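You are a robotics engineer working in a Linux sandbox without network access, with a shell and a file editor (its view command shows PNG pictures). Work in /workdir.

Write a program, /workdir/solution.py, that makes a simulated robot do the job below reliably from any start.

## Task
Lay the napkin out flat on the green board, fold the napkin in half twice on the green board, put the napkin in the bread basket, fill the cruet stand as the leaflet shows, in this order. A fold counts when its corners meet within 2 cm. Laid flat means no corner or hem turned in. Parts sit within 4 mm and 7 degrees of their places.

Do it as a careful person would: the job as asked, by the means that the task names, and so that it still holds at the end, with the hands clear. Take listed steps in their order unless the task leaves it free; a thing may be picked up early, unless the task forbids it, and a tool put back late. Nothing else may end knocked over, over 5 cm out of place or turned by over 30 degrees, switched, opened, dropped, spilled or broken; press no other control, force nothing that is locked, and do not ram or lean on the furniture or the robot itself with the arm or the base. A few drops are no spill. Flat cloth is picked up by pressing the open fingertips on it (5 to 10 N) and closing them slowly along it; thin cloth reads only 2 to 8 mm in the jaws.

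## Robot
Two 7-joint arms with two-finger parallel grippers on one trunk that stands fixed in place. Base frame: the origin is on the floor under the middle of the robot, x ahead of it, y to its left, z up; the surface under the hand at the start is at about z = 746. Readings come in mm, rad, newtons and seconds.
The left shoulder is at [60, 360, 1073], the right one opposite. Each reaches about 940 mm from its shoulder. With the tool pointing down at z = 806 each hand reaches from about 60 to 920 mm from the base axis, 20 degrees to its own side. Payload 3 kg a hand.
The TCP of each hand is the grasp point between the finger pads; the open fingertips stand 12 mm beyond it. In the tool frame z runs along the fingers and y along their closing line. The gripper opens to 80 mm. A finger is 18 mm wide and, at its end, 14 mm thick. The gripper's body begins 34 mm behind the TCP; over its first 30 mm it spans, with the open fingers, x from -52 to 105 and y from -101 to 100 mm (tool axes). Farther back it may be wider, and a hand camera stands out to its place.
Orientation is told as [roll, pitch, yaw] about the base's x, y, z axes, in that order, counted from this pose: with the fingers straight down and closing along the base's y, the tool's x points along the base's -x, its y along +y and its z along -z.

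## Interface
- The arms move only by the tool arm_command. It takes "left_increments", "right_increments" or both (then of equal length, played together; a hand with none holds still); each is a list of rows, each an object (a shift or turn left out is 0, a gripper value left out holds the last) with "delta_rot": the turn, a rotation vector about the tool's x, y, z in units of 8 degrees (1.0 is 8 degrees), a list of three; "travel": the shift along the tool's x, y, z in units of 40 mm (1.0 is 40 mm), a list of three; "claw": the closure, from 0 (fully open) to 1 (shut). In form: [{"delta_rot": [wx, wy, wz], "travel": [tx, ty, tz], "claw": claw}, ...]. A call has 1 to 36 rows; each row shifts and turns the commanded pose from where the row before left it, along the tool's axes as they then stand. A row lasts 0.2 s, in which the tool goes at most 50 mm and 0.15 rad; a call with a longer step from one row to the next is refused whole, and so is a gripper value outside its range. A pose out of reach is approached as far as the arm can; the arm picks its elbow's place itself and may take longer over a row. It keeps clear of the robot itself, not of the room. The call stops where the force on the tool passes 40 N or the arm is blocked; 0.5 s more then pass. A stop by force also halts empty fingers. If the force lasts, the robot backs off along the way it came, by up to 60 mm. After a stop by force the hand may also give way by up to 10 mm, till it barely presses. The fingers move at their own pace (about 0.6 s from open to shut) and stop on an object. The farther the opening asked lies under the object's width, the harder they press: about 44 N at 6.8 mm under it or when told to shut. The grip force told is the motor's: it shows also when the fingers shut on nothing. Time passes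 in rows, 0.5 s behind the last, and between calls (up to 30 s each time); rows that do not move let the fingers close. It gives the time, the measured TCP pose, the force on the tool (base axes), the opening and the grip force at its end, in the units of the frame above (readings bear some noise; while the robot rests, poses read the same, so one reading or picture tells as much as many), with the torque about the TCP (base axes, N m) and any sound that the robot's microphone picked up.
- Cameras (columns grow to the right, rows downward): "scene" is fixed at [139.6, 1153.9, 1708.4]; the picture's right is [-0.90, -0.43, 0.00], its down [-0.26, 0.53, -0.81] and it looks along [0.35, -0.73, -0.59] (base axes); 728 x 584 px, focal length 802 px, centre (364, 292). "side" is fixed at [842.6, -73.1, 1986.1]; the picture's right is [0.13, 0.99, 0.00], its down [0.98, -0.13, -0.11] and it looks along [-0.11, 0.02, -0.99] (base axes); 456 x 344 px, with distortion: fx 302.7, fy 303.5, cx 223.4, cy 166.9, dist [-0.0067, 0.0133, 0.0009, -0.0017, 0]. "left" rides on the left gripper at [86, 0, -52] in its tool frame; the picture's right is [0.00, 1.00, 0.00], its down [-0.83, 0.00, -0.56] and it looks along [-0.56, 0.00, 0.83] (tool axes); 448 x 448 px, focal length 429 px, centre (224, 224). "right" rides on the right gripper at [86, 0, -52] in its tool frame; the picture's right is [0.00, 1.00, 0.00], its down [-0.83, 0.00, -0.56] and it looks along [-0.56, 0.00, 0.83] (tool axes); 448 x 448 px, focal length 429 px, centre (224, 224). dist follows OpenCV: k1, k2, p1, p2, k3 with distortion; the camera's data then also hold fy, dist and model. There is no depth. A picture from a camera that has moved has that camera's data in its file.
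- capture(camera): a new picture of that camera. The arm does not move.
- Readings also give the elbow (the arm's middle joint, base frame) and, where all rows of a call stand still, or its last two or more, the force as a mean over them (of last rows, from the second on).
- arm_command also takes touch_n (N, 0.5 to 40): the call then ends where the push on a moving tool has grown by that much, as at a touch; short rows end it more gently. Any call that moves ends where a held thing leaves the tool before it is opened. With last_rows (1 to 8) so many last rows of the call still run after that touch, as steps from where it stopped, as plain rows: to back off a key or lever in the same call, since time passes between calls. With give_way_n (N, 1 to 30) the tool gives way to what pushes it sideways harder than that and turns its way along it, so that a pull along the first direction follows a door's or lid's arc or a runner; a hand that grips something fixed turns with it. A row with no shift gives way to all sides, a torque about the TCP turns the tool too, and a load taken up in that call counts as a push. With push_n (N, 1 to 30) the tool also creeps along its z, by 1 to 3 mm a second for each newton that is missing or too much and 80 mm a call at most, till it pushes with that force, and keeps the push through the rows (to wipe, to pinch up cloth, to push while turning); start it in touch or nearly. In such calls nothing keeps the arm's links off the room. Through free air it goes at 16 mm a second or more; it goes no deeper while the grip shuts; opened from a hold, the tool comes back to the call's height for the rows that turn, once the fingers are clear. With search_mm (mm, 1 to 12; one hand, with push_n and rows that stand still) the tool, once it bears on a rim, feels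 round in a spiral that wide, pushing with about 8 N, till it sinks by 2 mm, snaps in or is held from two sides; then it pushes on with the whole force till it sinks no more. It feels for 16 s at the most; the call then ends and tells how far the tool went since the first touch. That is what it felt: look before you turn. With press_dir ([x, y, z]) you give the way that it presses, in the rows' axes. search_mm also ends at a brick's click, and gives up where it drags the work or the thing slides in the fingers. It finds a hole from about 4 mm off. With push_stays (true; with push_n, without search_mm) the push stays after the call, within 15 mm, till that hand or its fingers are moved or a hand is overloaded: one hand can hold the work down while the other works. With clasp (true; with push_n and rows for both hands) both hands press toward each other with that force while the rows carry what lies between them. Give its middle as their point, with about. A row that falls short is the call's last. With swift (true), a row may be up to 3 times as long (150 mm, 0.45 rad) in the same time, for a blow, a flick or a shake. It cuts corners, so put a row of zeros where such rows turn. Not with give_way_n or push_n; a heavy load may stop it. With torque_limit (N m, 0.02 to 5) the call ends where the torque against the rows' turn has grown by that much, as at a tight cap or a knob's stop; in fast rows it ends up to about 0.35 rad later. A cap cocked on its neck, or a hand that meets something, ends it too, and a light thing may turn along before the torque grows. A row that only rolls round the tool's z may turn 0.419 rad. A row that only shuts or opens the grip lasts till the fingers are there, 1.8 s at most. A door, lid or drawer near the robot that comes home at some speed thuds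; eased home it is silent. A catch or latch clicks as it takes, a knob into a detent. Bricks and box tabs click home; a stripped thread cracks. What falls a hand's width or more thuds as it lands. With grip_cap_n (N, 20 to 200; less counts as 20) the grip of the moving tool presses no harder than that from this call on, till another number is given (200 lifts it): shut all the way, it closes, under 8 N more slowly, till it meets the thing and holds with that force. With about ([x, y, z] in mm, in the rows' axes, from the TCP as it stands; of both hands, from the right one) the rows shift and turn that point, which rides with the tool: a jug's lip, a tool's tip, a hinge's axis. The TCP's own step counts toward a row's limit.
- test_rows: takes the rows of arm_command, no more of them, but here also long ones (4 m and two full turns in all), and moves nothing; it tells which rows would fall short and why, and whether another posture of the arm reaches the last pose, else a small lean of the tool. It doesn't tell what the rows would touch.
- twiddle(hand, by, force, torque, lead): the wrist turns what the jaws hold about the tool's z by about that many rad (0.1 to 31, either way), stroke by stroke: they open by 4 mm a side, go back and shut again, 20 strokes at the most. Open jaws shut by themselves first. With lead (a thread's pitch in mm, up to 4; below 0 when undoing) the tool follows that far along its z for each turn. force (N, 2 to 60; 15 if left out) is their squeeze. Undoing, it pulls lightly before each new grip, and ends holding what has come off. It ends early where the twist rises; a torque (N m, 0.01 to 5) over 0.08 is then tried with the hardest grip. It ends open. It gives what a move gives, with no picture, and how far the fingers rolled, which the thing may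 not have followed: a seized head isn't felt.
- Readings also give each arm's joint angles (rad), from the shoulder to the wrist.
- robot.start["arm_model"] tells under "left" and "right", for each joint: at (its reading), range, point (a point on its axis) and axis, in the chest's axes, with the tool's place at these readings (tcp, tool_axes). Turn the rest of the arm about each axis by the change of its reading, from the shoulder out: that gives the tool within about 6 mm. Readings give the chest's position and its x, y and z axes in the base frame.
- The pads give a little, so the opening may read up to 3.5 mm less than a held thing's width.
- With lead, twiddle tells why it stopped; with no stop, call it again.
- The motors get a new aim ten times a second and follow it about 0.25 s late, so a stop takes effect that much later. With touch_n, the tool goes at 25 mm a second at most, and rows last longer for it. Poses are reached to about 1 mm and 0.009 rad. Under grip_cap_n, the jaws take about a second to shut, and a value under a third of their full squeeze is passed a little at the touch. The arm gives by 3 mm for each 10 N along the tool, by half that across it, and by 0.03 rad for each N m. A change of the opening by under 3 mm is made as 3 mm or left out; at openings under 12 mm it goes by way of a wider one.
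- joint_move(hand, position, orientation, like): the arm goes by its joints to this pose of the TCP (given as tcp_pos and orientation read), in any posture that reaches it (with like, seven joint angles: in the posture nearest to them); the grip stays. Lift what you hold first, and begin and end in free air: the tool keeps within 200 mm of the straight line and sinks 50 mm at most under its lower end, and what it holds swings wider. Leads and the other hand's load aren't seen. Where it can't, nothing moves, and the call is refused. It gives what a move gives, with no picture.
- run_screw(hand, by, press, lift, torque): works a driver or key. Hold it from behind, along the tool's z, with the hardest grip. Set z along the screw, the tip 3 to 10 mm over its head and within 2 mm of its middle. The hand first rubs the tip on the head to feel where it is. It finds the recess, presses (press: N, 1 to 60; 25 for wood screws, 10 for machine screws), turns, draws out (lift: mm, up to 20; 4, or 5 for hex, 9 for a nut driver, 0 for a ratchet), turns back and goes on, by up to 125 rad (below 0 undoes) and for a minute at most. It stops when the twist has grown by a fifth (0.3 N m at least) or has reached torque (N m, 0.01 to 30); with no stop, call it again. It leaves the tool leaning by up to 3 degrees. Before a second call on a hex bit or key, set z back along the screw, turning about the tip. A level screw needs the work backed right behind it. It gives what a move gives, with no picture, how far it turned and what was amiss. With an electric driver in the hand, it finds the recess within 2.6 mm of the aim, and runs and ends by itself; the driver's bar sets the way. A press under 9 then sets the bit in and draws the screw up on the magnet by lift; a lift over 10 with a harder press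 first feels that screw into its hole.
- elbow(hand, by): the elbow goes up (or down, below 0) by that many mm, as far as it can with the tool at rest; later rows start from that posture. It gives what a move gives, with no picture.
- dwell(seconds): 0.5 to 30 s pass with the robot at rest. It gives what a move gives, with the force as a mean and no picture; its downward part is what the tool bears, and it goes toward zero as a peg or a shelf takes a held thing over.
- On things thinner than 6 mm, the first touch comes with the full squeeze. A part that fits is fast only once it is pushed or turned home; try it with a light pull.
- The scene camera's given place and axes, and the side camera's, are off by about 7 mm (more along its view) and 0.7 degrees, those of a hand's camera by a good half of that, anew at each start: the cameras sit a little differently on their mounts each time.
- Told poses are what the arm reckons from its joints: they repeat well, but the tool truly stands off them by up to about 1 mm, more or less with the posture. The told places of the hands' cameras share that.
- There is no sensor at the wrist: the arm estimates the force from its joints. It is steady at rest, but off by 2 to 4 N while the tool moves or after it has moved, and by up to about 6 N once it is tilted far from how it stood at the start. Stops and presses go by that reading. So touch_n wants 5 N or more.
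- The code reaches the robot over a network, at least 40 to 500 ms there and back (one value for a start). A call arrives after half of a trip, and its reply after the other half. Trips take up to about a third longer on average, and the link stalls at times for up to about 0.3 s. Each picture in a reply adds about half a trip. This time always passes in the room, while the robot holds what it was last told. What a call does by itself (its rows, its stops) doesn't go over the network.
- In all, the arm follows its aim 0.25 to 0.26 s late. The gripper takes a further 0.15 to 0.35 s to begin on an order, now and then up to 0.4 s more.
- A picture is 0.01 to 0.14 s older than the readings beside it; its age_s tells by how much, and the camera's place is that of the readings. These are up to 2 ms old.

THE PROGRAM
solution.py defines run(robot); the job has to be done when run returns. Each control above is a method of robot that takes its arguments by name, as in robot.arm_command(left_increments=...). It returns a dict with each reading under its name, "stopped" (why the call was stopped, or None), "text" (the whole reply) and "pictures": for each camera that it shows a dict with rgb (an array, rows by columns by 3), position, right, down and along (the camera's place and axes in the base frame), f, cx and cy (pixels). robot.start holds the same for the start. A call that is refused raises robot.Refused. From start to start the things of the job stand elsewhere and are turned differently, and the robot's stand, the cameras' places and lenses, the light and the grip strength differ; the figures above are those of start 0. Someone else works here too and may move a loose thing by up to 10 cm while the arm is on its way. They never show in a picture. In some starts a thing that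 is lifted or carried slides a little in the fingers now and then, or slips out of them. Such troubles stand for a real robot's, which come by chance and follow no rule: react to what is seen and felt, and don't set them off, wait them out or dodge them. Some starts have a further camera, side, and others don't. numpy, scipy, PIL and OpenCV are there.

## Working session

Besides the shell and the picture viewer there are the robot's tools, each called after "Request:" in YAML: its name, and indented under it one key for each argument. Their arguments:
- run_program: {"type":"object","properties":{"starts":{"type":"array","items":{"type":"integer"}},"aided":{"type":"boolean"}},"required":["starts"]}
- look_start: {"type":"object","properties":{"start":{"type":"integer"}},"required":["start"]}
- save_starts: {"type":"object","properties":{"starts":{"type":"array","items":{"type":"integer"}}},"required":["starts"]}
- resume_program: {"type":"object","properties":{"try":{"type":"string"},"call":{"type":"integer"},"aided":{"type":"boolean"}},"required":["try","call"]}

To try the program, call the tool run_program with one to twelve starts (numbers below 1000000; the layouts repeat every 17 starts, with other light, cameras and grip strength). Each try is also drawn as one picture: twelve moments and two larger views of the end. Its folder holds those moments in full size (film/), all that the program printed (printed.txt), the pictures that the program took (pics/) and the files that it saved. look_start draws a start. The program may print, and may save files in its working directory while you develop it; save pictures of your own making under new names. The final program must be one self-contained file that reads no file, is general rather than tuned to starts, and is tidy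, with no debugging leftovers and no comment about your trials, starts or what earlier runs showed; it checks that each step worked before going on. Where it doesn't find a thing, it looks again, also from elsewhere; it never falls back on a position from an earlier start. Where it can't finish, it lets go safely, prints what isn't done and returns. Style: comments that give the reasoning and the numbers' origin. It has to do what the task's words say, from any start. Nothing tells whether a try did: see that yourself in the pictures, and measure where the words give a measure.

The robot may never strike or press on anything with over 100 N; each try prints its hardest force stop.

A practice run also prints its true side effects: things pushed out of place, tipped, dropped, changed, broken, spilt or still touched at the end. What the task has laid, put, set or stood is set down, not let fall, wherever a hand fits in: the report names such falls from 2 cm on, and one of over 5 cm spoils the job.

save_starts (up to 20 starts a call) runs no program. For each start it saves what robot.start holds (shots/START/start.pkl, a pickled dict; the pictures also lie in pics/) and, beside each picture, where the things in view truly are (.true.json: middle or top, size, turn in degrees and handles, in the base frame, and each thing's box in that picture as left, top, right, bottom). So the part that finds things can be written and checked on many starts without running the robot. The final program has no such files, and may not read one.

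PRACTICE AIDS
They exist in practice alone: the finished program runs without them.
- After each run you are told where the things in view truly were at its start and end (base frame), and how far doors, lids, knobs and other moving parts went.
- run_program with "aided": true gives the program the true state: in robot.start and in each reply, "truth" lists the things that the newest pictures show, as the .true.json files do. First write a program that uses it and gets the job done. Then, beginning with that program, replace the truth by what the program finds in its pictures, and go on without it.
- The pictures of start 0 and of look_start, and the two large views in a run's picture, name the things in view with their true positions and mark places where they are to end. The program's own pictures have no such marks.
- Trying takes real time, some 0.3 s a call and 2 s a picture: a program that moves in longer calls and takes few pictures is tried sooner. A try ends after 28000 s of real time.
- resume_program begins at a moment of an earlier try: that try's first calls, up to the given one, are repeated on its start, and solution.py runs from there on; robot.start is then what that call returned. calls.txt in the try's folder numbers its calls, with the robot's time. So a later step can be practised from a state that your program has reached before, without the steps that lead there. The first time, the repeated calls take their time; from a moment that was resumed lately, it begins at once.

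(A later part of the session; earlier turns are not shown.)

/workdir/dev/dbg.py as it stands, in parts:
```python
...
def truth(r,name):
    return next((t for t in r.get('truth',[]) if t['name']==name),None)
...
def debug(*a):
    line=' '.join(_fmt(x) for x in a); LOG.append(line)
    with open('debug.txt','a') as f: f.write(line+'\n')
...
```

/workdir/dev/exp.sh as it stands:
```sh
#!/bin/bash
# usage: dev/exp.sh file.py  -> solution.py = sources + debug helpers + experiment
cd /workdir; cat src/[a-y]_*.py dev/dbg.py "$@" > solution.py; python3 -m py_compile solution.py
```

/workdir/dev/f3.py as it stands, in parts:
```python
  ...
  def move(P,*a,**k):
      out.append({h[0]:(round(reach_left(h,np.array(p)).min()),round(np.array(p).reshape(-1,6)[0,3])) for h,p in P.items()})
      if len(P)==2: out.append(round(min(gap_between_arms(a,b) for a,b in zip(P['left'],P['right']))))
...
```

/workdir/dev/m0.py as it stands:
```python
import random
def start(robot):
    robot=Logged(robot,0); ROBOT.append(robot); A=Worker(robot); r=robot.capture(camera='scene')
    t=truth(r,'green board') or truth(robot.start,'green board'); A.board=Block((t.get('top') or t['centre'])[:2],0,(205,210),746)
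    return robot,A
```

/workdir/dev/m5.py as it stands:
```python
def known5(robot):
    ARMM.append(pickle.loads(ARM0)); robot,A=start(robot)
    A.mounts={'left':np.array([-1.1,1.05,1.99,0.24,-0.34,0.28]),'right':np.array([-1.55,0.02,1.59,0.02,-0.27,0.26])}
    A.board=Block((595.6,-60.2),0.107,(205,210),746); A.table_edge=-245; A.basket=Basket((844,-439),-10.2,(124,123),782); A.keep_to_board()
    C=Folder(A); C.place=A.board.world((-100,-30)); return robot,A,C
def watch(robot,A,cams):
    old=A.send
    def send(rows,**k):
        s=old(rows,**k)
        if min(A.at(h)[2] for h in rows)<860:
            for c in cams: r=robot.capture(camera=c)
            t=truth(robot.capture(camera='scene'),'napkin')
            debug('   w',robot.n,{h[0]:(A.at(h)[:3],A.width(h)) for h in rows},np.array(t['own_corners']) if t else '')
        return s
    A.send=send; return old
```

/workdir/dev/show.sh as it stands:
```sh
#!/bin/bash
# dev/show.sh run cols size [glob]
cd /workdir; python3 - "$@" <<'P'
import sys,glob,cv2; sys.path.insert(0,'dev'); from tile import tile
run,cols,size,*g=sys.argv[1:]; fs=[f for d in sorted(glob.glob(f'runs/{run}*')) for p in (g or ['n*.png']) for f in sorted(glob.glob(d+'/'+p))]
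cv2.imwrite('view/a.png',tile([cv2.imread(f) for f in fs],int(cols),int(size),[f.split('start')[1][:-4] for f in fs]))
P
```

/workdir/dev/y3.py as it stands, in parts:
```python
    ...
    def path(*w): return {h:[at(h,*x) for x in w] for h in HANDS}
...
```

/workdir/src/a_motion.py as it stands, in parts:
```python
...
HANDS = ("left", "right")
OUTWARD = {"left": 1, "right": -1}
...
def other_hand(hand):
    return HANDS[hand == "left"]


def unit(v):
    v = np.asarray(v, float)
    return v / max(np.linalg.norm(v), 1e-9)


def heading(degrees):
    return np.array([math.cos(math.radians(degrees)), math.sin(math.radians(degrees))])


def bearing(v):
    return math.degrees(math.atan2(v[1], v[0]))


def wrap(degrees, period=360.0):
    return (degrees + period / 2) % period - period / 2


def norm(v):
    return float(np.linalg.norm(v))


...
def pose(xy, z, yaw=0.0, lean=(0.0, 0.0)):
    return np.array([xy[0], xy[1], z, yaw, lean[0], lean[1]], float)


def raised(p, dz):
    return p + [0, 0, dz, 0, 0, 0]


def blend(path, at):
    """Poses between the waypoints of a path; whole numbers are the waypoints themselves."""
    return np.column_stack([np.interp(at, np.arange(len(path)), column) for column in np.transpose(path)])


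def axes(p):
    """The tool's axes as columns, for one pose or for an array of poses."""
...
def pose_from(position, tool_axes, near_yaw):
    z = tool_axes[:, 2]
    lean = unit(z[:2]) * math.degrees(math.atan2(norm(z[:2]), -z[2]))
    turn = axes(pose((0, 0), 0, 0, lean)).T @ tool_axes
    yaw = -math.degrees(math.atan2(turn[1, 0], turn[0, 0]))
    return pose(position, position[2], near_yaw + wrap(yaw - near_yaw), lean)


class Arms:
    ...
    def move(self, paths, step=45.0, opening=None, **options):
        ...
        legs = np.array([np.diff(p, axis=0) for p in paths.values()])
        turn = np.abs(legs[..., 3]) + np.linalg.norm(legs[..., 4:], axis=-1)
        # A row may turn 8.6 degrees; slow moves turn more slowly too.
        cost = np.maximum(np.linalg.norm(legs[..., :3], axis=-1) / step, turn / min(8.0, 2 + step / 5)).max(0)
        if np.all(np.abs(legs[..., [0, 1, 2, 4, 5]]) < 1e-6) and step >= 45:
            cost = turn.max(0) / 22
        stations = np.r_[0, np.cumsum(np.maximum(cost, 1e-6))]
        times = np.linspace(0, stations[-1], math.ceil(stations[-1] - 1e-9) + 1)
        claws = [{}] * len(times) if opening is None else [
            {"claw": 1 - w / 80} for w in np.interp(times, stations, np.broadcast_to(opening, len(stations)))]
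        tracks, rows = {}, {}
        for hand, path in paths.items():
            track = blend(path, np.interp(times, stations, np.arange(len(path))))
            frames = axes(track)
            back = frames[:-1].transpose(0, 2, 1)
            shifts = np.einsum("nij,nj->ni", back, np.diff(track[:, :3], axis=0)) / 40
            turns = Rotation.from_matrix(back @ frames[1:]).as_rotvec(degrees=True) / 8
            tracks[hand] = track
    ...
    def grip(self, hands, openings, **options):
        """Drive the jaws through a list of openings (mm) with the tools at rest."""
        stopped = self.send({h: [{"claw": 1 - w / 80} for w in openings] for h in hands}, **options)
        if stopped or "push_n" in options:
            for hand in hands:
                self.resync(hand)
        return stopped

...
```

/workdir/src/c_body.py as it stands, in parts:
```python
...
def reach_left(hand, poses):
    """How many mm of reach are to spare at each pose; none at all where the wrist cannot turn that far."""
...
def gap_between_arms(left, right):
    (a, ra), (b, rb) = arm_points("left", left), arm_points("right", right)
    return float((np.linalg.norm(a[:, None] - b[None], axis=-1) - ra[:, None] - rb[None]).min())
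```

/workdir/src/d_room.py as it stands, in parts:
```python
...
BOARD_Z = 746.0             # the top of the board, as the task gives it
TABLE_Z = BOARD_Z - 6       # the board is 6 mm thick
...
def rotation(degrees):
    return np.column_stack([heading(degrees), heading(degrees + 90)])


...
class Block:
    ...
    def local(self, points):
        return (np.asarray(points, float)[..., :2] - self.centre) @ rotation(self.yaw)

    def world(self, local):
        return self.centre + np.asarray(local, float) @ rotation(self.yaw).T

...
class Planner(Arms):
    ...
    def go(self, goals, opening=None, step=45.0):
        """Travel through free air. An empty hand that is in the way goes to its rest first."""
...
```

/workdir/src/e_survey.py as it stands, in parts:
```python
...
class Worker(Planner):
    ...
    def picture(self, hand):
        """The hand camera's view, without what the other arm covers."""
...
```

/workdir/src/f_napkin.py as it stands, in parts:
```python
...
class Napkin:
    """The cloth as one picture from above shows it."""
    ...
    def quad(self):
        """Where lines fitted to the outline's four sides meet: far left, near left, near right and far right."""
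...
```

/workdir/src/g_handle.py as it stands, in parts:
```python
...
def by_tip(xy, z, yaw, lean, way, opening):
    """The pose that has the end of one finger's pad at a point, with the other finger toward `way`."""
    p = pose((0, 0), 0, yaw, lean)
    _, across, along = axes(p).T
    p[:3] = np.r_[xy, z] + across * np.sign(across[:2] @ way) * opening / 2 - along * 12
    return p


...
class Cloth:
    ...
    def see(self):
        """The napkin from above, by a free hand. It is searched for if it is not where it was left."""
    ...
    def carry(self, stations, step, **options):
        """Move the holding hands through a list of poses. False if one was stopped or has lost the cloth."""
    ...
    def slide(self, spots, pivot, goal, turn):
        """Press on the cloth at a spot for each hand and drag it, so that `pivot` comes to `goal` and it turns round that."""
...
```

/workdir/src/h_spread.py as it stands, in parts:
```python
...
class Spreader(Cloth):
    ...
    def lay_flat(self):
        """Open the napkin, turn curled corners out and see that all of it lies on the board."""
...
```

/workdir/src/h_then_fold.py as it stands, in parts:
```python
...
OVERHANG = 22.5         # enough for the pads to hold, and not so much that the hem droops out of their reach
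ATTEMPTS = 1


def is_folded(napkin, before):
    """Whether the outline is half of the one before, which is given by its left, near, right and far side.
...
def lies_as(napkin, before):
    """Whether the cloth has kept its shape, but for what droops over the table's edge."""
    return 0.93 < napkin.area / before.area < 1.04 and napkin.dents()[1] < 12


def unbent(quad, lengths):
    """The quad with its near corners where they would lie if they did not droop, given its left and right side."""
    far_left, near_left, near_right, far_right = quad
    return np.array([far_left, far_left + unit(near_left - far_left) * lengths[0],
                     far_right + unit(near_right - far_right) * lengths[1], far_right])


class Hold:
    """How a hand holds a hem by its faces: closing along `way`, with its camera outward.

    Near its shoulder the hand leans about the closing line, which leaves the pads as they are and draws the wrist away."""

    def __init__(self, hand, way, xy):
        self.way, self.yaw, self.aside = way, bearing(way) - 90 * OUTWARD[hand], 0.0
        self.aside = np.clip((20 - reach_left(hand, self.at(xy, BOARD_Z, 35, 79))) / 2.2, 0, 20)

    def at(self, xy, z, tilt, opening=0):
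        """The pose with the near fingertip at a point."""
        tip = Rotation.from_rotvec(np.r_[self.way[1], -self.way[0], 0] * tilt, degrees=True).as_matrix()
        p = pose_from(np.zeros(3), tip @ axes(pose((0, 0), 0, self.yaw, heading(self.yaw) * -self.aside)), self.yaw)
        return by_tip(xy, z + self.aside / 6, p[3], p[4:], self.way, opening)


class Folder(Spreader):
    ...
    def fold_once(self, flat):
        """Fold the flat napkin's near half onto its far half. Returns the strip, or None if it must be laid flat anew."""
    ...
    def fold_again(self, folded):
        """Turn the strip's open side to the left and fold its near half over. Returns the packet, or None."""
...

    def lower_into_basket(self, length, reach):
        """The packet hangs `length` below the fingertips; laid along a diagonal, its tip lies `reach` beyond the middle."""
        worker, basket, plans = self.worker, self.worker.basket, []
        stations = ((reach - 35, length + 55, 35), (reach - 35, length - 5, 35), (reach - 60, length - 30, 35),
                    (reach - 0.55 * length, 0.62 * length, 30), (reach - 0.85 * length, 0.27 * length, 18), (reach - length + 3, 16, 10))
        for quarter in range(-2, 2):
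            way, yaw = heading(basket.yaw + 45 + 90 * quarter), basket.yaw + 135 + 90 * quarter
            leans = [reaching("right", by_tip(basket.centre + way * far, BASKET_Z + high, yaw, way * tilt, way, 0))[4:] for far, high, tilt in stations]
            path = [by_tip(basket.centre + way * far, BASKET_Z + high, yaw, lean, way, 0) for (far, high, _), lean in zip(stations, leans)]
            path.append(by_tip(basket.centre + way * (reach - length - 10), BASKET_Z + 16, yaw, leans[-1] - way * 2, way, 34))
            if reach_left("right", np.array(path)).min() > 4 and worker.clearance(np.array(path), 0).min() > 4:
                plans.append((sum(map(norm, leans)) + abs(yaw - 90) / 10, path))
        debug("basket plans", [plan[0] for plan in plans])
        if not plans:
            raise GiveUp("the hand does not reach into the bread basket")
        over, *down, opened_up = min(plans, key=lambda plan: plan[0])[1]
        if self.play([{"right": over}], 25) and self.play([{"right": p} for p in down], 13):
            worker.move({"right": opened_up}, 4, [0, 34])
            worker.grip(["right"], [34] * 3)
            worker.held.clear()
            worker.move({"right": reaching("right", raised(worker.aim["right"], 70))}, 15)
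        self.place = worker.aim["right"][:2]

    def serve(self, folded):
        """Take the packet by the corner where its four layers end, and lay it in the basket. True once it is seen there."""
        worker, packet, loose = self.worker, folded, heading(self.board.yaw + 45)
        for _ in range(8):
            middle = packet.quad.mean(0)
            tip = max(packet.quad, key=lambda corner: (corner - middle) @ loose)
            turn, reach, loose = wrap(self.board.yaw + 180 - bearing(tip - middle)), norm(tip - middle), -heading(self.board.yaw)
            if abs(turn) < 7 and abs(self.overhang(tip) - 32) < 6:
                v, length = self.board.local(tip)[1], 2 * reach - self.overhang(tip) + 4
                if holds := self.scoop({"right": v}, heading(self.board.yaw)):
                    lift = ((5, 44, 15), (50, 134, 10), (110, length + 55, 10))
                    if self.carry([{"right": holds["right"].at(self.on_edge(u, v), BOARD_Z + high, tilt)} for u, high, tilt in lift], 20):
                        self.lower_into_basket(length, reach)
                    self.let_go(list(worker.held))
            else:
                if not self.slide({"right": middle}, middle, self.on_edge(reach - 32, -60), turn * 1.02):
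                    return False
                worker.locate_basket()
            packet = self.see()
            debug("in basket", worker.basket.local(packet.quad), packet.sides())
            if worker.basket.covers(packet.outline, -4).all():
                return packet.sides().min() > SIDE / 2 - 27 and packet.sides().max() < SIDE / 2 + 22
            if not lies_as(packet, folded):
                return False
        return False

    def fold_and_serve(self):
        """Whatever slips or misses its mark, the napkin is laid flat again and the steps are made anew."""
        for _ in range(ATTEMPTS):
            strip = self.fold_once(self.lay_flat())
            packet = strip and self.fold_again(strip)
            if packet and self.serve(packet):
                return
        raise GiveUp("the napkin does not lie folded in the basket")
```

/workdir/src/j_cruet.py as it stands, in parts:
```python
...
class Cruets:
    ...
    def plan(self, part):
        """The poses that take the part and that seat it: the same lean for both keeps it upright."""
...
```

```bash
cd /workdir; cp src/h_then_fold.py dev/old_fold.txt; python3 - <<'P'
s=open('src/h_then_fold.py').read()
a=s.index('class Hold:'); b=s.index('    def lower_into_basket')
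new='''def reach_beyond(napkin, corner, way, outward):
    """How far the cloth reaches beyond a far corner's expected place, along the fold's way and outward."""
    def reach(start, along, lines):
        points = start + np.arange(-30, 22)[:, None, None] * along + lines
        seen = napkin.plan.at(napkin.plan.seen, points).min(0) > 0.5
        return np.percentile(napkin.plan.at(napkin.mask, points).sum(0)[seen], 30) - 30 if seen.any() else 0.0
    ahead = reach(corner, way, np.arange(-30, -11, 3)[:, None] * outward)
    return np.array([ahead, reach(corner + way * ahead, outward, np.arange(-22, -7, 3)[:, None] * way)])


class Hold:
    """How a hand holds a hem by its faces: closing along `way`, with its camera outward.

    Leaning about the closing line leaves the pads as they are; a positive `aside` draws the wrist away from the shoulder."""

    def __init__(self, hand, way, edge):
        self.way, self.edge, self.yaw, self.aside = way, edge, bearing(way) - 90 * OUTWARD[hand], 0.0
        self.aside = min((20 - reach_left(hand, self.at(edge, BOARD_Z, 35, 79))) / 2.2, 20)

    def at(self, xy, z, tilt, opening=0):
        """The pose with the near fingertip at a point."""
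        tip = Rotation.from_rotvec(np.r_[self.way[1], -self.way[0], 0] * tilt, degrees=True).as_matrix()
        p = pose_from(np.zeros(3), tip @ axes(pose((0, 0), 0, self.yaw, heading(self.yaw) * -self.aside)), self.yaw)
        return by_tip(xy, z + abs(self.aside) / 6, p[3], p[4:], self.way, opening)


class Folder(Spreader):
    """A pinch from above leaves too long a tail for an exact fold. So the hem is slid a little over the table's
    front edge and taken by its faces, with all of its layers."""

    def on_edge(self, u, v):
        return self.board.world((self.worker.table_edge + u, v))

    def overhang(self, xy):
        return self.worker.table_edge - self.board.local(xy)[..., 0]

    def at_edge(self, holds, *stations):
        """Paths for the near fingertips; a station is its distance behind the edge, its height, the tilt and the opening."""
        return {h: [hold.at(hold.edge + heading(self.board.yaw) * u, TABLE_Z + high, tilt, opening) for u, high, tilt, opening in stations]
                for h, hold in holds.items()}

    def apart(self, poses):
        """The poses moved apart till the hands have the room that they are given on free ways."""
        gap = gap_between_arms(poses["left"], poses["right"]) if len(poses) == 2 else math.inf
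        return {h: p + np.r_[heading(self.board.yaw + 90) * OUTWARD[h] * max(0.0, 30 - gap) * 0.6, 0, 0, 0, 0] for h, p in poses.items()}

    def scoop(self, spots, way, layers):
        """Bring the near finger up under the overhanging cloth and close the far one on it. `spots` are the v's.

        Returns each hand's hold, or None."""
        worker = self.worker
        holds = {h: Hold(h, way, self.on_edge(0, v)) for h, v in spots.items()}
        # Hands at the two corners of a narrow end must lean apart by 4 degrees each, on the mean.
        close = len(spots) == 2 and spots["left"] - spots["right"] < 200
        asides = np.maximum([hold.aside for hold in holds.values()], -4 * close)
        for hold, aside in zip(holds.values(), asides - (asides.mean() + 4) * close):
            hold.aside = aside
        # The tilt keeps the far finger above the cloth, and the gripper's body above the robot's own base.
        along = functools.partial(self.at_edge, holds)
        if worker.go(self.apart({h: path[0] for h, path in along((50, 110, 0, 79)).items()}), 79):
            return None
        stopped = (worker.move(along((-30, 35, 8, 79)), 25) or worker.move(along((-30, -19, 21, 79), (-7, -19, 21, 79)), 10) or
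                   worker.move(along((-3, -9, 29, 79), (-3, -2, 34, 79), (-3, 6, 35, 79)), 5) or
                   worker.move(along((-3, 6, 22, 0)), 4, [79, 0]) or worker.grip(spots, [0] * 4, grip_cap_n=20))
        debug("scoop", layers, stopped, [worker.width(h) for h in spots], [hold.aside for hold in holds.values()],
              [worker.now[h + "_joint angles"][2::2] for h in spots])
        if not stopped and all(THICKNESS[layers] < worker.width(h) < 8 for h in spots):
            worker.held.update(holds)
            return holds
        self.leave_edge(holds)
        return None

    def leave_edge(self, holds):
        worker = self.worker
        worker.move(self.at_edge(holds, (-3, 10, 22, 70)), 6, [min(map(worker.width, holds)), 70])
        worker.held.clear()
        worker.move(self.at_edge(holds, (-30, 16, 15, 70), (-30, 40, 8, 70), (50, 110, 0, 70)), 15)
        worker.move(self.apart({h: worker.aim[h] for h in holds}))

    def fold_over(self, napkin, near, far, layers):
        """Take the overhanging hem close to its corners and lay it on the far one. Corners are given by hand."""
        worker = self.worker
        way, width = unit(sum(far[h] - near[h] for h in HANDS)), norm(near["left"] - near["right"])
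        inset = min(38, (width - NARROWEST) / 2) / width
        starts, ends = ({h: line[h] + (line[other_hand(h)] - line[h]) * inset for h in HANDS} for line in (near, far))
        holds = self.scoop({h: self.board.local(xy)[1] for h, xy in starts.items()}, way, layers)
        if holds is None:
            return
        # What lies in the jaws reaches beyond the fingertips' place once it is let go.
        tails = {h: self.overhang(xy) - 4 for h, xy in starts.items()}

        def arc(hand, angle, slack, tilt):
            """On a bow round the fold line, a little inside the cloth's length so that the lower half stays put."""
            half = (ends[hand] - starts[hand]) / 2
            along, high = heading(angle) * (norm(half) - tails[hand] - 6) * (1 - slack)
            return holds[hand].at(starts[hand] + half + unit(half) * (6 - along), BOARD_Z + 10 + high, tilt)
        bow = [{h: arc(h, *station) for h in HANDS} for station in
               ((15, 0, 15), (35, 0.03, 5), (60, 0.05, 0), (85, 0.07, 0), (110, 0.12, 0), (135, 0.14, -5), (155, 0.1, -10))]
        self.place = np.mean([ends[h] * 0.6 + starts[h] * 0.4 for h in HANDS], 0)
        if not self.carry(bow, 18):
            # Laid back the way it came, the cloth is likely to be ready for another try.
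            passed = np.argmin([norm((station["right"] - worker.aim["right"])[:3]) for station in bow])
            worker.move({h: [station[h] for station in bow[:passed][::-1]] + path for h, path in self.at_edge(holds, (0, 14, 20, 0)).items()}, 18)
            return self.leave_edge(holds)
        # From here each camera sees a far corner. What the closing jaws have drawn in is missing there and is added to the tail.
        across = rotation(90) @ way
        moved = {h: reach_beyond(Napkin(worker.picture(h), self.board), far[h], way, across * OUTWARD[h]) -
                 reach_beyond(napkin, far[h], way, across * OUTWARD[h]) for h in HANDS}
        aside = np.clip((moved["left"][1] - moved["right"][1]) / 2, -12, 12) * across
        goals = {h: ends[h] + aside + way * (np.clip(1.6 * moved[h][0], -24, 8) - tails[h] - 1) for h in HANDS}
        debug("moved", moved, tails)
        if self.carry([{h: holds[h].at(goals[h], BOARD_Z + 14, -10) for h in HANDS}], 8) or worker.held:
            worker.move({h: holds[h].at(goals[h], BOARD_Z + 14, -5, 50) for h in HANDS}, 5, [0, 50])
            worker.grip(HANDS, [50] * 2)
            worker.held.clear()
        worker.move(self.apart({h: raised(worker.aim[h], 50) for h in HANDS}), 20)

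    def fold(self, whole, layers):
        """Fold the flat napkin, or the strip that comes of it, in half. Returns the result, or None if it must be laid flat anew."""
        def ordered(napkin):
            # The strip's open side is the long one that faces away from the robot; it is turned to the left.
            longest = np.argsort(napkin.sides())[2:] if layers == 2 else [0]
            first = max(longest, key=lambda i: (napkin.quad[i] + napkin.quad[i - 3]) @ heading(self.board.yaw + 45))
            return np.roll(napkin.quad, -first, 0), np.roll(napkin.sides(), -first)

        # The left hand's camera must keep off the bottles; the narrow strip is best taken midway between the shoulders.
        v, leeway = (-37, 10) if layers == 1 else (np.clip(-self.board.centre[1], -95, 25), 15)
        napkin, (_, sides) = whole, ordered(whole)
        for _ in range(8):
            far_left, near_left, near_right, far_right = quad = unbent(ordered(napkin)[0], sides[::2])
            hem, middle = (near_left + near_right) / 2, quad.mean(0)
            turn = wrap(self.board.yaw + 90 - bearing(near_left - near_right))
            debug("hem", self.overhang([near_left, near_right]), self.board.local(hem), turn)
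            if np.all(np.abs(self.overhang([near_left, near_right]) - OVERHANG) < 4.5) and abs(self.board.local(hem)[1] - v) < leeway:
                self.fold_over(napkin, {"left": near_left, "right": near_right}, {"left": far_left, "right": far_right}, layers)
            else:
                if layers == 1:
                    spots = {h: hem + rotation(self.board.yaw - turn) @ (95, 115 * OUTWARD[h]) for h in HANDS}
                    spots["left"] -= heading(self.board.yaw + 90) * max(0.0, self.board.local(spots["left"])[1] - 88)
                else:
                    spots = {h: middle + unit(middle - hem) * far for h, far in zip(HANDS, (-82, 125))}
                if not self.slide(spots, middle, self.on_edge(-OVERHANG - 2, v) + rotation(turn) @ (middle - hem), turn):
                    return None
            napkin = self.see()
            if is_folded(napkin, sides):
                return napkin
            if not lies_as(napkin, whole):
                return None
        return None

'''
s=s[:a]+new+s[b:]
s=s.replace("ATTEMPTS = 1\n","NARROWEST = 122.0       # between two hands that close along the same way\nTHICKNESS = {1: 0.5, 2: 1.95, 4: 2.4}   # the least opening for so many layers: one reads 1.8 mm, each further one 0.5 more\nATTEMPTS = 1\n")
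s=s.replace('self.scoop({"right": v}, heading(self.board.yaw))','self.scoop({"right": v}, heading(self.board.yaw), 4)')
s=s.replace('''            strip = self.fold_once(self.lay_flat())
            packet = strip and self.fold_again(strip)
''','''            strip = self.fold(self.lay_flat(), 1)
            packet = strip and self.fold(strip, 2)
''')
open('src/h_then_fold.py','w').write(s)
P
cat > dev/e1.py <<'P'
class Fake:
    def __init__(s,n,sides): s.__dict__.update(n.__dict__); s.quad=n.quad; s.area=n.area*1.02; s.s=np.array(sides,float)
    def sides(s): return s.s
def run(robot):
    robot,A,C=known5(robot); n=C.see()
    strip=C.fold(Fake(n,(326,336,338,333)),1); debug('CALL',robot.n)
    packet=strip and C.fold(strip,2); debug('CALL',robot.n)
    debug(packet and C.serve(packet))
P
dev/exp.sh dev/arm0.py dev/m0.py dev/m5.py dev/e1.py
```

```text
(no output)
```

Request:
resume_program:
  try: "083_start5"
  call: 145
  aided: true

```text
start 5: the program ran to its end; ended at 606 s after 110 calls; force stops 0; side effects: none; picture: runs/086_start5/film.png
truly, at the start (base frame, mm): napkin middle [533.0, -399.0, 755.0], its own corners [[599.0, -341.0, 741.0], [636.0, -435.0, 742.0], [475.0, -535.0, 741.0], [452.0, -281.0, 742.0]], 38% lying open; green board top [595.0, -60.0, 746.0], turned 90.0 degrees; bread basket top [843.0, -439.0, 745.0], turned -100.0 degrees; cruet stand middle [727.0, 287.0, 796.0], turned -85.0 degrees; oil cruet middle [497.0, 211.0, 810.0], turned 88.0 degrees; chilli oil bottle middle [605.0, 260.0, 789.0], turned 158.0 degrees; vinegar cruet middle [721.0, 442.0, 810.0], turned -142.0 degrees; salt shaker middle [466.0, 275.0, 773.0], turned 173.0 degrees; toothpick holder middle [398.0, 177.0, 771.0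], turned -162.0 degrees; pepper shaker middle [563.0, 457.0, 773.0], turned -13.0 degrees; bread basket middle [843.0, -439.0, 760.0], turned -100.0 degrees
truly, at the end (base frame, mm): napkin middle [496.0, -44.0, 748.0], its own corners [[453.0, -74.0, 747.0], [656.0, 27.0, 751.0], [653.0, 33.0, 752.0], [345.0, 46.0, 740.0]], 48% lying open; green board top [595.0, -60.0, 746.0], turned 90.0 degrees; bread basket top [843.0, -439.0, 745.0], turned -100.0 degrees; cruet stand middle [727.0, 287.0, 796.0], turned -85.0 degrees; oil cruet middle [497.0, 211.0, 810.0], turned 88.0 degrees; chilli oil bottle middle [605.0, 260.0, 789.0], turned 158.0 degrees; vinegar cruet middle [721.0, 442.0, 810.0], turned -142.0 degrees; salt shaker middle [466.0, 275.0, 773.0], turned 173.0 degrees; toothpick holder middle [398.0, 177.0, 771.0], turned -162.0 degrees; pepper shaker middle [563.0, 457.0, 773.0], turned -13.0 degrees
```

```bash
cd /workdir; cut -c1-200 runs/086*/debug.txt; dev/show.sh 086 4 400
```

```text
  snap 1 0.97 [[659 69 748] [659 -248 750] [334 -261 731] [334 55 753]] 758
hem [18.8 21.6] [-265 -36] 0.48
scoop 1 None [1.80 2.10] [0.00 9.9] [[-0.55 -1.51 0.86] [-0.28 -2.12 1.00]]
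moved {left:[-1.60 -4.3] right:[-5.9 3.1]} {left:15.1 right:17.3}
  snap 2 0.50 [[656 69 747] [664 -259 751] [672 -254 751] [657 59 747]] 762
folded? [0.28 0.62] [-3.9 1.40] [5.7 1.24 3.7 7.8] 2.61
CALL 21
hem [-307 -144] [-19.2 129] 87
slide [582 -98] [493 -38] 87 [left right]
  snap 3 0.50 [[337 47 737] [660 35 751] [656 42 752] [345 46 740]] 762
folded? [161 166] [-6.8 0.86] [5.4 1.37 4.3 5.5] 2.43
hem [22.2 17.0] [-265 23.5] -1.83
slide [498 -41] [493 -44] -1.83 [left right]
  snap 4 0.49 [[336 46 731] [658 27.0 751] [654 34 752] [343 45 737]] 762
folded? [159 160] [-5.0 0.33] [4.4 4.0 5.6 5.4] 1.65
hem [25.4 24.6] [-270 24.9] -0.30
scoop 2 None [0.00 2.30] [-4.0 -4.0] [[-0.13 0.83 -1.27] [-0.57 0.01 -0.51]]
  snap 5 0.48 [[331 44 731] [659 16.0 751] [656 23.0 752] [340 43 738]] 761
folded? [166 147] [-3.6 -0.60] [5.5 6.4 3.1 3.9] 2.41
hem [22.3 32] [-272 26.6] 3.2
slide [490 -48] [493 -40] 3.2 [left right]
  snap 6 0.48 [[331 44 731] [657 32 751] [653 40 752] [340 45 737]] 761
folded? [164 152] [-3.5 -0.21] [4.8 6.2 3.1 5.7] 2.21
hem [26.2 24.2] [-270 25.4] -0.71
scoop 2 None [2.10 2.30] [-4.0 -4.0] [[-0.12 0.84 -1.27] [-0.59 -0.01 -0.51]]
  !! 68  [left (row 17: the arm would meet the other arm; short by 10.0 mm ] sw [13 1]
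play the left hand fell short by 80 mm [] {left:[555 20.2 874 -92 -1.73 -4.0] right:[564 -106 869 88 -2.40 4.0]}
  snap 7 0.47 [[451 -89 747] [646 30 751] [642 36 752] [344 40 740]] 769
folded? [159 151] [-7.2 2.15] [4.2 17.7 8.2 9.0] 10.4
hem [37 27.1] [-277 14.6] -3.4
slide [486 -50] [493 -49] -3.4 [left right]
unwind left [360 500 1090 0.00 0.00 0.00] [-0.44 -0.71 0.00 2.67 0.00 1.18 -0.45] [-0.10 0.30 -0.30 -0.29 -0.12 -0.11]
  snap 8 0.47 [[453 -82 747] [657 22.0 751] [653 28.0 752] [348 42 740]] 767
folded? [153 152] [-7.5 2.37] [5.0 6.3 12.0 8.4] 4.9
hem [25.0 24.4] [-270 20.5] -0.18
scoop 2 None [0.00 2.10] [-4.0 -4.0] [[-0.60 -0.08 -0.45] [-0.40 0.27 -0.73]]
  snap 9 0.48 [[449 -82 747] [653 19.0 751] [650 25.0 752] [344 44 740]] 766
folded? [155 151] [-8.5 1.91] [5.0 7.1 11.0 6.3] 5.9
hem [28.7 31] [-275 21.0] 0.94
slide [488 -50] [493 -44] 0.94 [left right]
  snap 10 0.48 [[453 -74 747] [656 27.0 751] [653 33 752] [345 46 740]] 766
folded? [155 153] [-9.0 2.59] [4.5 6.0 12.3 7.7] 6.1
CALL 110
None
```

View /workdir/view/a.png

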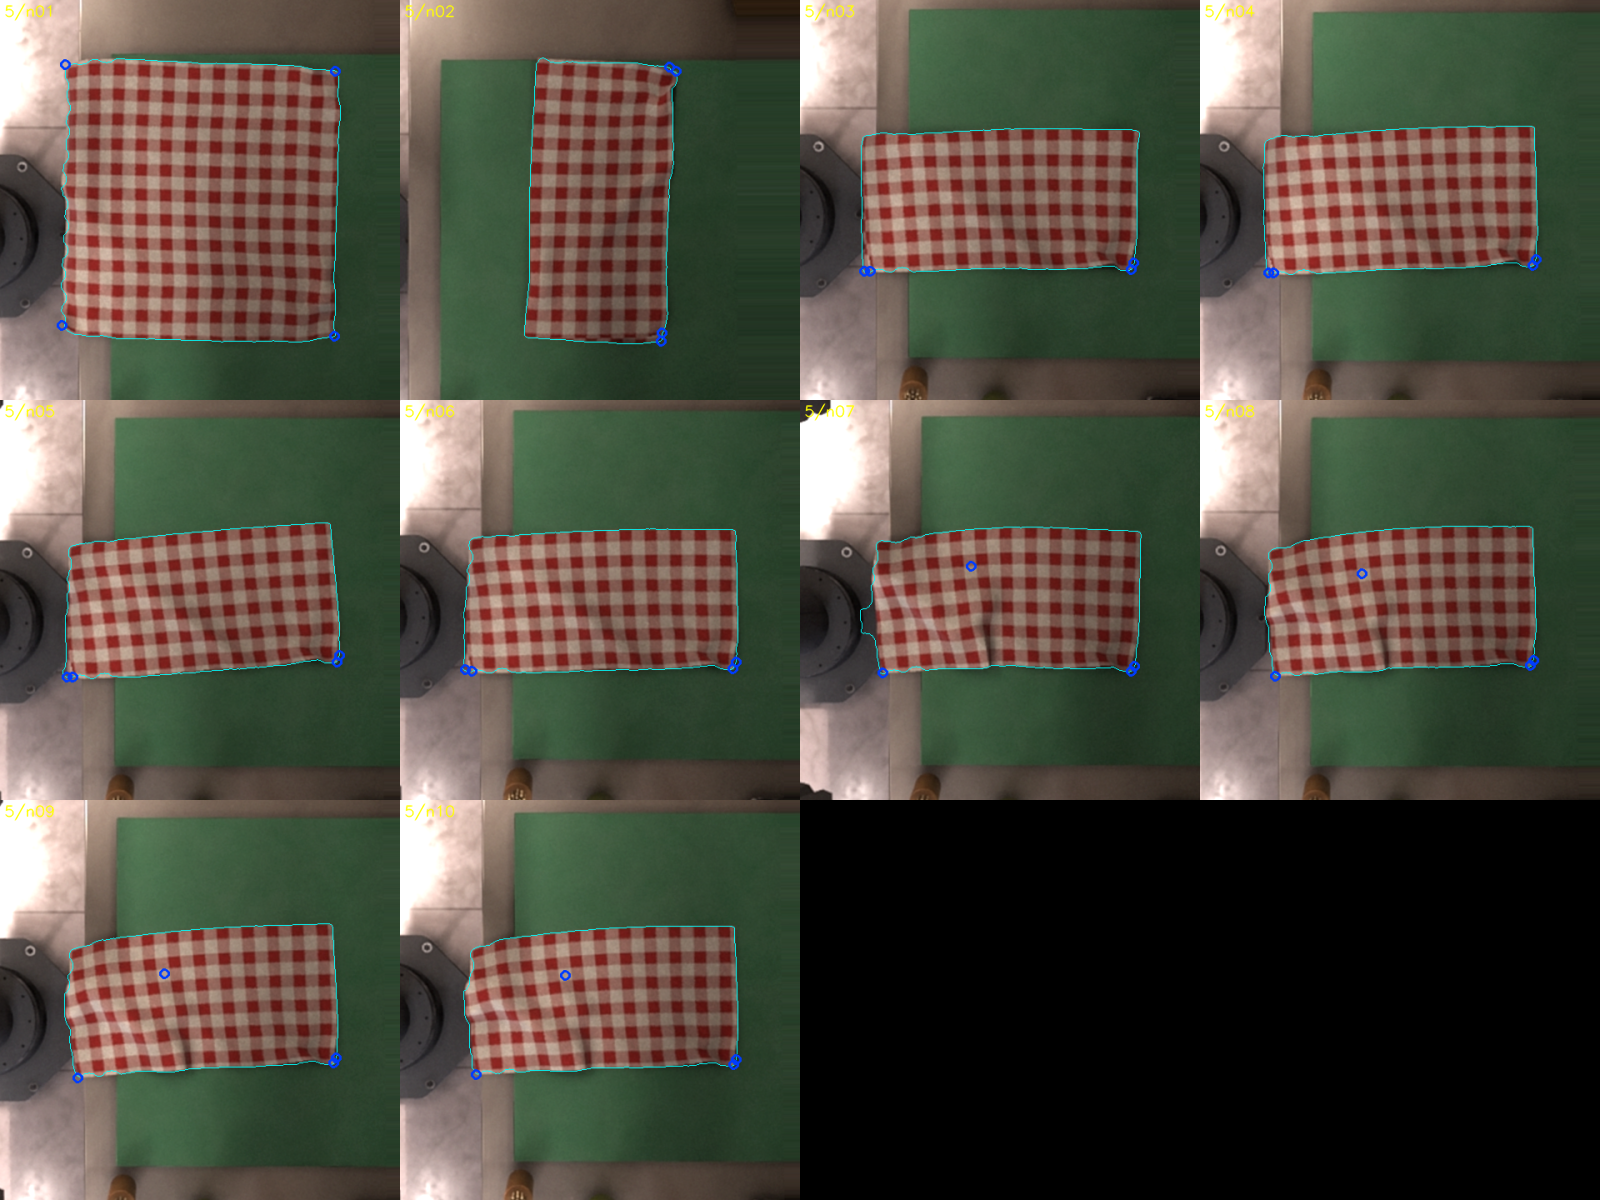

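```bash
cd /workdir; sed -n '140,200p' runs/086*/calls.txt | cut -c1-130
```

```text
140 349.0 s arm_command
141 350.2 s arm_command
142 353.8 s arm_command
143 355.0 s elbow
144 358.9 s arm_command
145 359.0 s capture
146 359.2 s capture
147 360.1 s arm_command
148 360.9 s arm_command
149 361.1 s capture
150 365.6 s arm_command
151 367.2 s arm_command
152 369.2 s arm_command
153 371.2 s arm_command
154 373.9 s arm_command
155 375.9 s arm_command
156 380.9 s arm_command
157 381.1 s capture
158 381.4 s capture
159 383.7 s arm_command
160 385.3 s arm_command
161 386.3 s arm_command
162 387.6 s arm_command
163 392.0 s arm_command
164 393.1 s elbow
165 397.1 s arm_command
166 397.3 s capture
167 401.5 s arm_command
168 403.7 s arm_command
169 406.1 s arm_command
170 411.3 s arm_command
171 412.7 s arm_command
172 416.2 s arm_command
173 418.0 s elbow
174 420.9 s arm_command
175 421.1 s capture
176 424.9 s arm_command
177 426.1 s elbow
178 427.5 s arm_command
179 430.0 s arm_command
180 430.8 s arm_command
181 432.0 s arm_command
182 435.7 s arm_command
183 436.8 s elbow
184 439.6 s arm_command
185 439.8 s capture
186 444.4 s arm_command
187 446.2 s arm_command
188 448.7 s arm_command
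189 452.0 s arm_command
190 454.6 s arm_command
191 456.8 s arm_command
192 458.8 s arm_command
193 462.6 s arm_command
194 463.4 s arm_command
195 466.9 s arm_command
196 467.9 s elbow
197 471.8 s arm_command
198 471.9 s capture
199 475.9 s arm_command
200 477.4 s arm_command
```

```bash
cd /workdir; cat > dev/e2.py <<'P'
def run(robot):
    robot,A,C=known5(robot); n=C.see(); way=heading(0.3)
    old=A.move
    def move(paths,step=45.,opening=None,**k):
        if min(np.atleast_2d(p)[-1][2] for p in paths.values())>800: return old(paths,step,opening,**k)
        P={h:np.vstack([A.aim[h],p]) for h,p in paths.items()}; m=len(P['left'])-1
        parts=np.linspace(0,m,(4 if opening is not None and np.ndim(opening) else m)+1)[1:]
        prev=0
        for t in parts:
            op=None if opening is None else [np.interp(x,np.arange(m+1),np.broadcast_to(opening,m+1)) for x in (prev,t)]; prev=t
            s=old({h:blend(p,[t]) for h,p in P.items()},step,op,**k)
            robot.capture(camera='left'); tr=truth(robot.capture(camera='scene'),'napkin')
            debug('w',robot.n,A.at('left')[:3],A.width('left'),np.array(tr['own_corners'])[[0,3]] if tr else '')
        return s
    A.move=move
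    holds=C.scoop({'left':24.9+61,'right':24.9-61},way,2)
P
dev/exp.sh dev/arm0.py dev/m0.py dev/m5.py dev/e2.py
```

```text
(no output)
```

Request:
resume_program:
  try: "086_start5"
  call: 185
  aided: true

```text
start 5: the program ran to its end; ended at 468 s after 36 calls; force stops 0; side effects: napkin is still touched; picture: runs/087_start5/film.png
truly, at the start (base frame, mm): napkin middle [533.0, -399.0, 755.0], its own corners [[599.0, -341.0, 741.0], [636.0, -435.0, 742.0], [475.0, -535.0, 741.0], [452.0, -281.0, 742.0]], 38% lying open; green board top [595.0, -60.0, 746.0], turned 90.0 degrees; bread basket top [843.0, -439.0, 745.0], turned -100.0 degrees; cruet stand middle [727.0, 287.0, 796.0], turned -85.0 degrees; oil cruet middle [497.0, 211.0, 810.0], turned 88.0 degrees; chilli oil bottle middle [605.0, 260.0, 789.0], turned 158.0 degrees; vinegar cruet middle [721.0, 442.0, 810.0], turned -142.0 degrees; salt shaker middle [466.0, 275.0, 773.0], turned 173.0 degrees; toothpick holder middle [398.0, 177.0, 771.0], turned -162.0 degrees; pepper shaker middle [563.0, 457.0, 773.0], turned -13.0 degrees; bread basket middle [843.0, -439.0, 760.0], turned -100.0 degrees
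truly, at the end (base frame, mm): napkin middle [480.0, -37.0, 747.0], its own corners [[339.0, 38.0, 767.0], [643.0, 35.0, 751.0], [639.0, 42.0, 752.0], [337.0, 35.0, 773.0]], 46% lying open; green board top [595.0, -60.0, 746.0], turned 90.0 degrees; bread basket top [843.0, -439.0, 745.0], turned -100.0 degrees; cruet stand middle [727.0, 287.0, 796.0], turned -85.0 degrees; oil cruet middle [497.0, 211.0, 810.0], turned 88.0 degrees; chilli oil bottle middle [605.0, 260.0, 789.0], turned 158.0 degrees; vinegar cruet middle [721.0, 442.0, 810.0], turned -142.0 degrees; salt shaker middle [466.0, 275.0, 773.0], turned 173.0 degrees; toothpick holder middle [398.0, 177.0, 771.0], turned -162.0 degrees; pepper shaker middle [563.0, 457.0, 773.0], turned -13.0 degrees
```

```bash
cd /workdir; cut -c1-200 runs/087*/debug.txt; dev/show.sh 087 5 320 'pics/*_left.png'
```

```text
  snap 1 0.49 [[336 46 731] [658 27.0 751] [654 34 752] [343 45 737]] 762
w 8 [358 28.2 792] 79 [[336 46 731] [343 45 737]]
w 11 [353 25.5 747] 79 [[336 46 731] [343 45 737]]
w 14 [376 25.7 747] 79 [[335 44 737] [342 44 740]]
w 17 [376 25.7 762] 79 [[338 44 746] [342 41 749]]
w 20 [373 25.1 770] 79 [[337 43 753] [341 40 755]]
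  !! 21  [right(row 3: the arm would meet the other arm; short by 3.0 mm an] sw [-64 -33]
w 23 [373 25.2 779] 79 [[338 43 762] [342 40 764]]
w 26 [366 25.6 773] 60 [[336 40 766] [342 38 767]]
w 29 [358 26.2 768] 40 [[337 40 767] [342 38 768]]
w 32 [351 26.1 763] 19.8 [[338 40 768] [341 34 771]]
w 35 [343 25.8 758] 2.90 [[339 38 767] [337 35 773]]
scoop 2 None [2.90 2.90] [-4.0 -4.0] [[-1.02 -1.13 0.67] [-0.64 -0.09 -0.46]]
```

View /workdir/view/a.png

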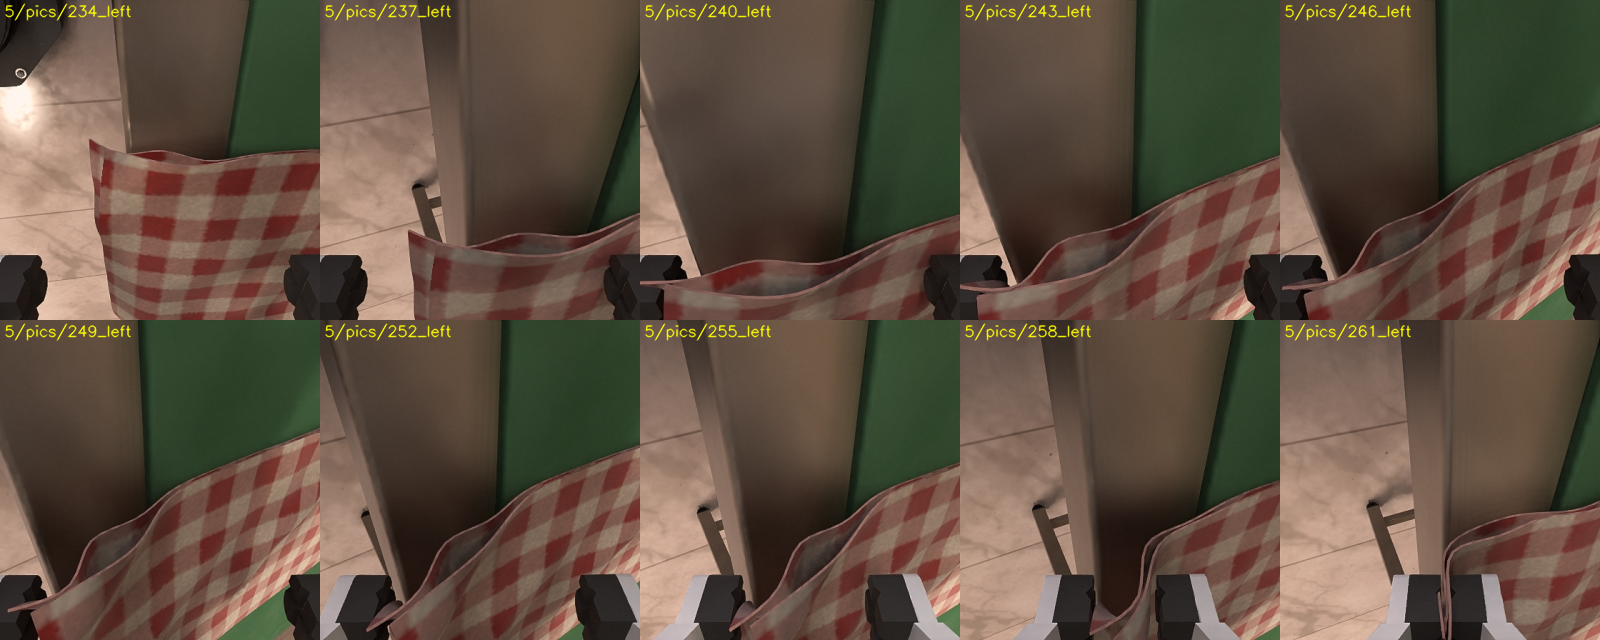

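```bash
cd /workdir; python3 - <<'P'
s=open('src/a_motion.py').read()
s=s.replace('''        claws = [{}] * len(times) if opening is None else [
            {"claw": 1 - w / 80} for w in np.interp(times, stations,''','''        # The jaws follow their orders about 0.3 s later than the arm does, so they get them a row and a half sooner.
        claws = [{}] * len(times) if opening is None else [
            {"claw": 1 - w / 80} for w in np.interp(times + 1.5, stations,''')
open('src/a_motion.py','w').write(s)
s=open('src/h_then_fold.py').read()
s=s.replace('''    def at(self, xy, z, tilt, opening=0):
        """The pose with the near fingertip at a point."""
        tip = Rotation.from_rotvec(np.r_[self.way[1], -self.way[0], 0] * tilt, degrees=True).as_matrix()
        p = pose_from(np.zeros(3), tip @ axes(pose((0, 0), 0, self.yaw, heading(self.yaw) * -self.aside)), self.yaw)
''','''    def at(self, xy, z, tilt, opening=0, wider=0.0):
        """The pose with the near fingertip at a point."""
        tip = Rotation.from_rotvec(np.r_[self.way[1], -self.way[0], 0] * tilt, degrees=True).as_matrix()
        p = pose_from(np.zeros(3), tip @ axes(pose((0, 0), 0, self.yaw, heading(self.yaw) * (wider - self.aside))), self.yaw)
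''')
s=s.replace("worker.move(along((-3, 6, 22, 0)), 4, [79, 0])","worker.move(along((1, 6, 22, 0)), 3, [79, 0])")
s=s.replace("self.overhang(xy) - 4 for","self.overhang(xy) - 1 for")
s=s.replace('''        inset = min(38, (width - NARROWEST) / 2) / width
        starts, ends = ({h: line[h] + (line[other_hand(h)] - line[h]) * inset for h in HANDS} for line in (near, far))
''','''        # On the strip the hands need all the room there is; its left side is the open one, where the layers may not be flush.
        inset = dict(zip(HANDS, (38, 38) if layers == 1 else (18, 12)))
        starts, ends = ({h: line[h] + (line[other_hand(h)] - line[h]) * inset[h] / width for h in HANDS} for line in (near, far))
''')
s=s.replace('''BOARD_Z + 10 + high, tilt)
''','''BOARD_Z + 10 + high, tilt, 0, wider * min(angle / 85, 1))
''')
s=s.replace('''        tails = {h: self.overhang(xy) - 1 for h, xy in starts.items()}
''','''        tails, wider = {h: self.overhang(xy) - 1 for h, xy in starts.items()}, 6 * (layers - 1)
''')
s=s.replace("BOARD_Z + 14, -10) for","BOARD_Z + 14, -10, 0, wider) for").replace("BOARD_Z + 14, -5, 50) for","BOARD_Z + 14, -5, 50, wider) for")
s=s.replace("NARROWEST = 122.0       # between two hands that close along the same way\n","")
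open('src/h_then_fold.py','w').write(s)
P
cat > dev/e3.py <<'P'
class Fake:
    def __init__(s,n,sides): s.__dict__.update(n.__dict__); s.quad=n.quad; s.area=n.area*1.02; s.s=np.array(sides,float)
    def sides(s): return s.s
def run(robot):
    robot,A,C=known5(robot); n=C.see()
    packet=C.fold(Fake(n,(330,163,335,169)),2); debug('CALL',robot.n)
    debug(packet and C.serve(packet))
P
dev/exp.sh dev/arm0.py dev/m0.py dev/m5.py dev/e3.py
```

```text
(no output)
```

Request:
resume_program:
  try: "086_start5"
  call: 185
  aided: true

```text
start 5: the program ran to its end; ended at 525 s after 42 calls; force stops 0; side effects: none; picture: runs/088_start5/film.png
truly, at the start (base frame, mm): napkin middle [533.0, -399.0, 755.0], its own corners [[599.0, -341.0, 741.0], [636.0, -435.0, 742.0], [475.0, -535.0, 741.0], [452.0, -281.0, 742.0]], 38% lying open; green board top [595.0, -60.0, 746.0], turned 90.0 degrees; bread basket top [843.0, -439.0, 745.0], turned -100.0 degrees; cruet stand middle [727.0, 287.0, 796.0], turned -85.0 degrees; oil cruet middle [497.0, 211.0, 810.0], turned 88.0 degrees; chilli oil bottle middle [605.0, 260.0, 789.0], turned 158.0 degrees; vinegar cruet middle [721.0, 442.0, 810.0], turned -142.0 degrees; salt shaker middle [466.0, 275.0, 773.0], turned 173.0 degrees; toothpick holder middle [398.0, 177.0, 771.0], turned -162.0 degrees; pepper shaker middle [563.0, 457.0, 773.0], turned -13.0 degrees; bread basket middle [843.0, -439.0, 760.0], turned -100.0 degrees
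truly, at the end (base frame, mm): napkin middle [586.0, -31.0, 751.0], its own corners [[539.0, -37.0, 753.0], [649.0, 52.0, 749.0], [646.0, 58.0, 748.0], [667.0, 42.0, 763.0]], 26% lying open; green board top [595.0, -60.0, 746.0], turned 90.0 degrees; bread basket top [843.0, -439.0, 745.0], turned -100.0 degrees; cruet stand middle [727.0, 287.0, 796.0], turned -85.0 degrees; oil cruet middle [497.0, 211.0, 810.0], turned 88.0 degrees; chilli oil bottle middle [605.0, 260.0, 789.0], turned 158.0 degrees; vinegar cruet middle [721.0, 442.0, 810.0], turned -142.0 degrees; salt shaker middle [466.0, 275.0, 773.0], turned 173.0 degrees; toothpick holder middle [398.0, 177.0, 771.0], turned -162.0 degrees; pepper shaker middle [563.0, 457.0, 773.0], turned -13.0 degrees
```

```bash
cd /workdir; cut -c1-200 runs/088*/debug.txt; dev/show.sh 088 4 400
```

```text
  snap 1 0.49 [[336 46 731] [658 27.0 751] [654 34 752] [343 45 737]] 762
hem [17.2 27.3] [-267 24.5] 3.5
slide [494 -44] [492 -33] 3.5 [left right]
  snap 2 0.49 [[330 47 730] [652 47 751] [647 55 752] [336 46 736]] 762
folded? [161 161] [-4.0 0.48] [4.9 1.33 5.3 6.2] 1.99
hem [24.0 22.7] [-268 23.9] -0.44
  !! 18  [right(row 5: joint 6 at its end (1 is at the shoulder); short by ] sw [-61 -33]
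scoop 2 the right hand fell short by 13 mm [79 79] [-4.0 -4.0] [[-1.20 -1.00 0.78] [-0.76 -0.05 -0.43]]
  snap 3 0.49 [[331 43 728] [652 48 751] [647 55 752] [336 41 736]] 762
folded? [164 157] [-4.5 0.71] [4.9 7.5 7.6 6.2] 2.44
hem [24.4 22.9] [-269 22.9] -0.52
scoop 2 None [2.00 3.0] [-4.0 -4.0] [[-0.36 -1.87 1.14] [-0.62 -0.12 -0.50]]
moved {left:[0.75 -8.3] right:[-3.9 1.17]} {left:23.2 right:22.0}
  snap 4 0.26 [[539 -37 753] [649 52 749] [646 58 748] [667 42 763]] 779
folded? [4.3 15.9] [1.48 -4.1] [6.1 2.21 1.43 14.7] 5.3
CALL 42
None
```

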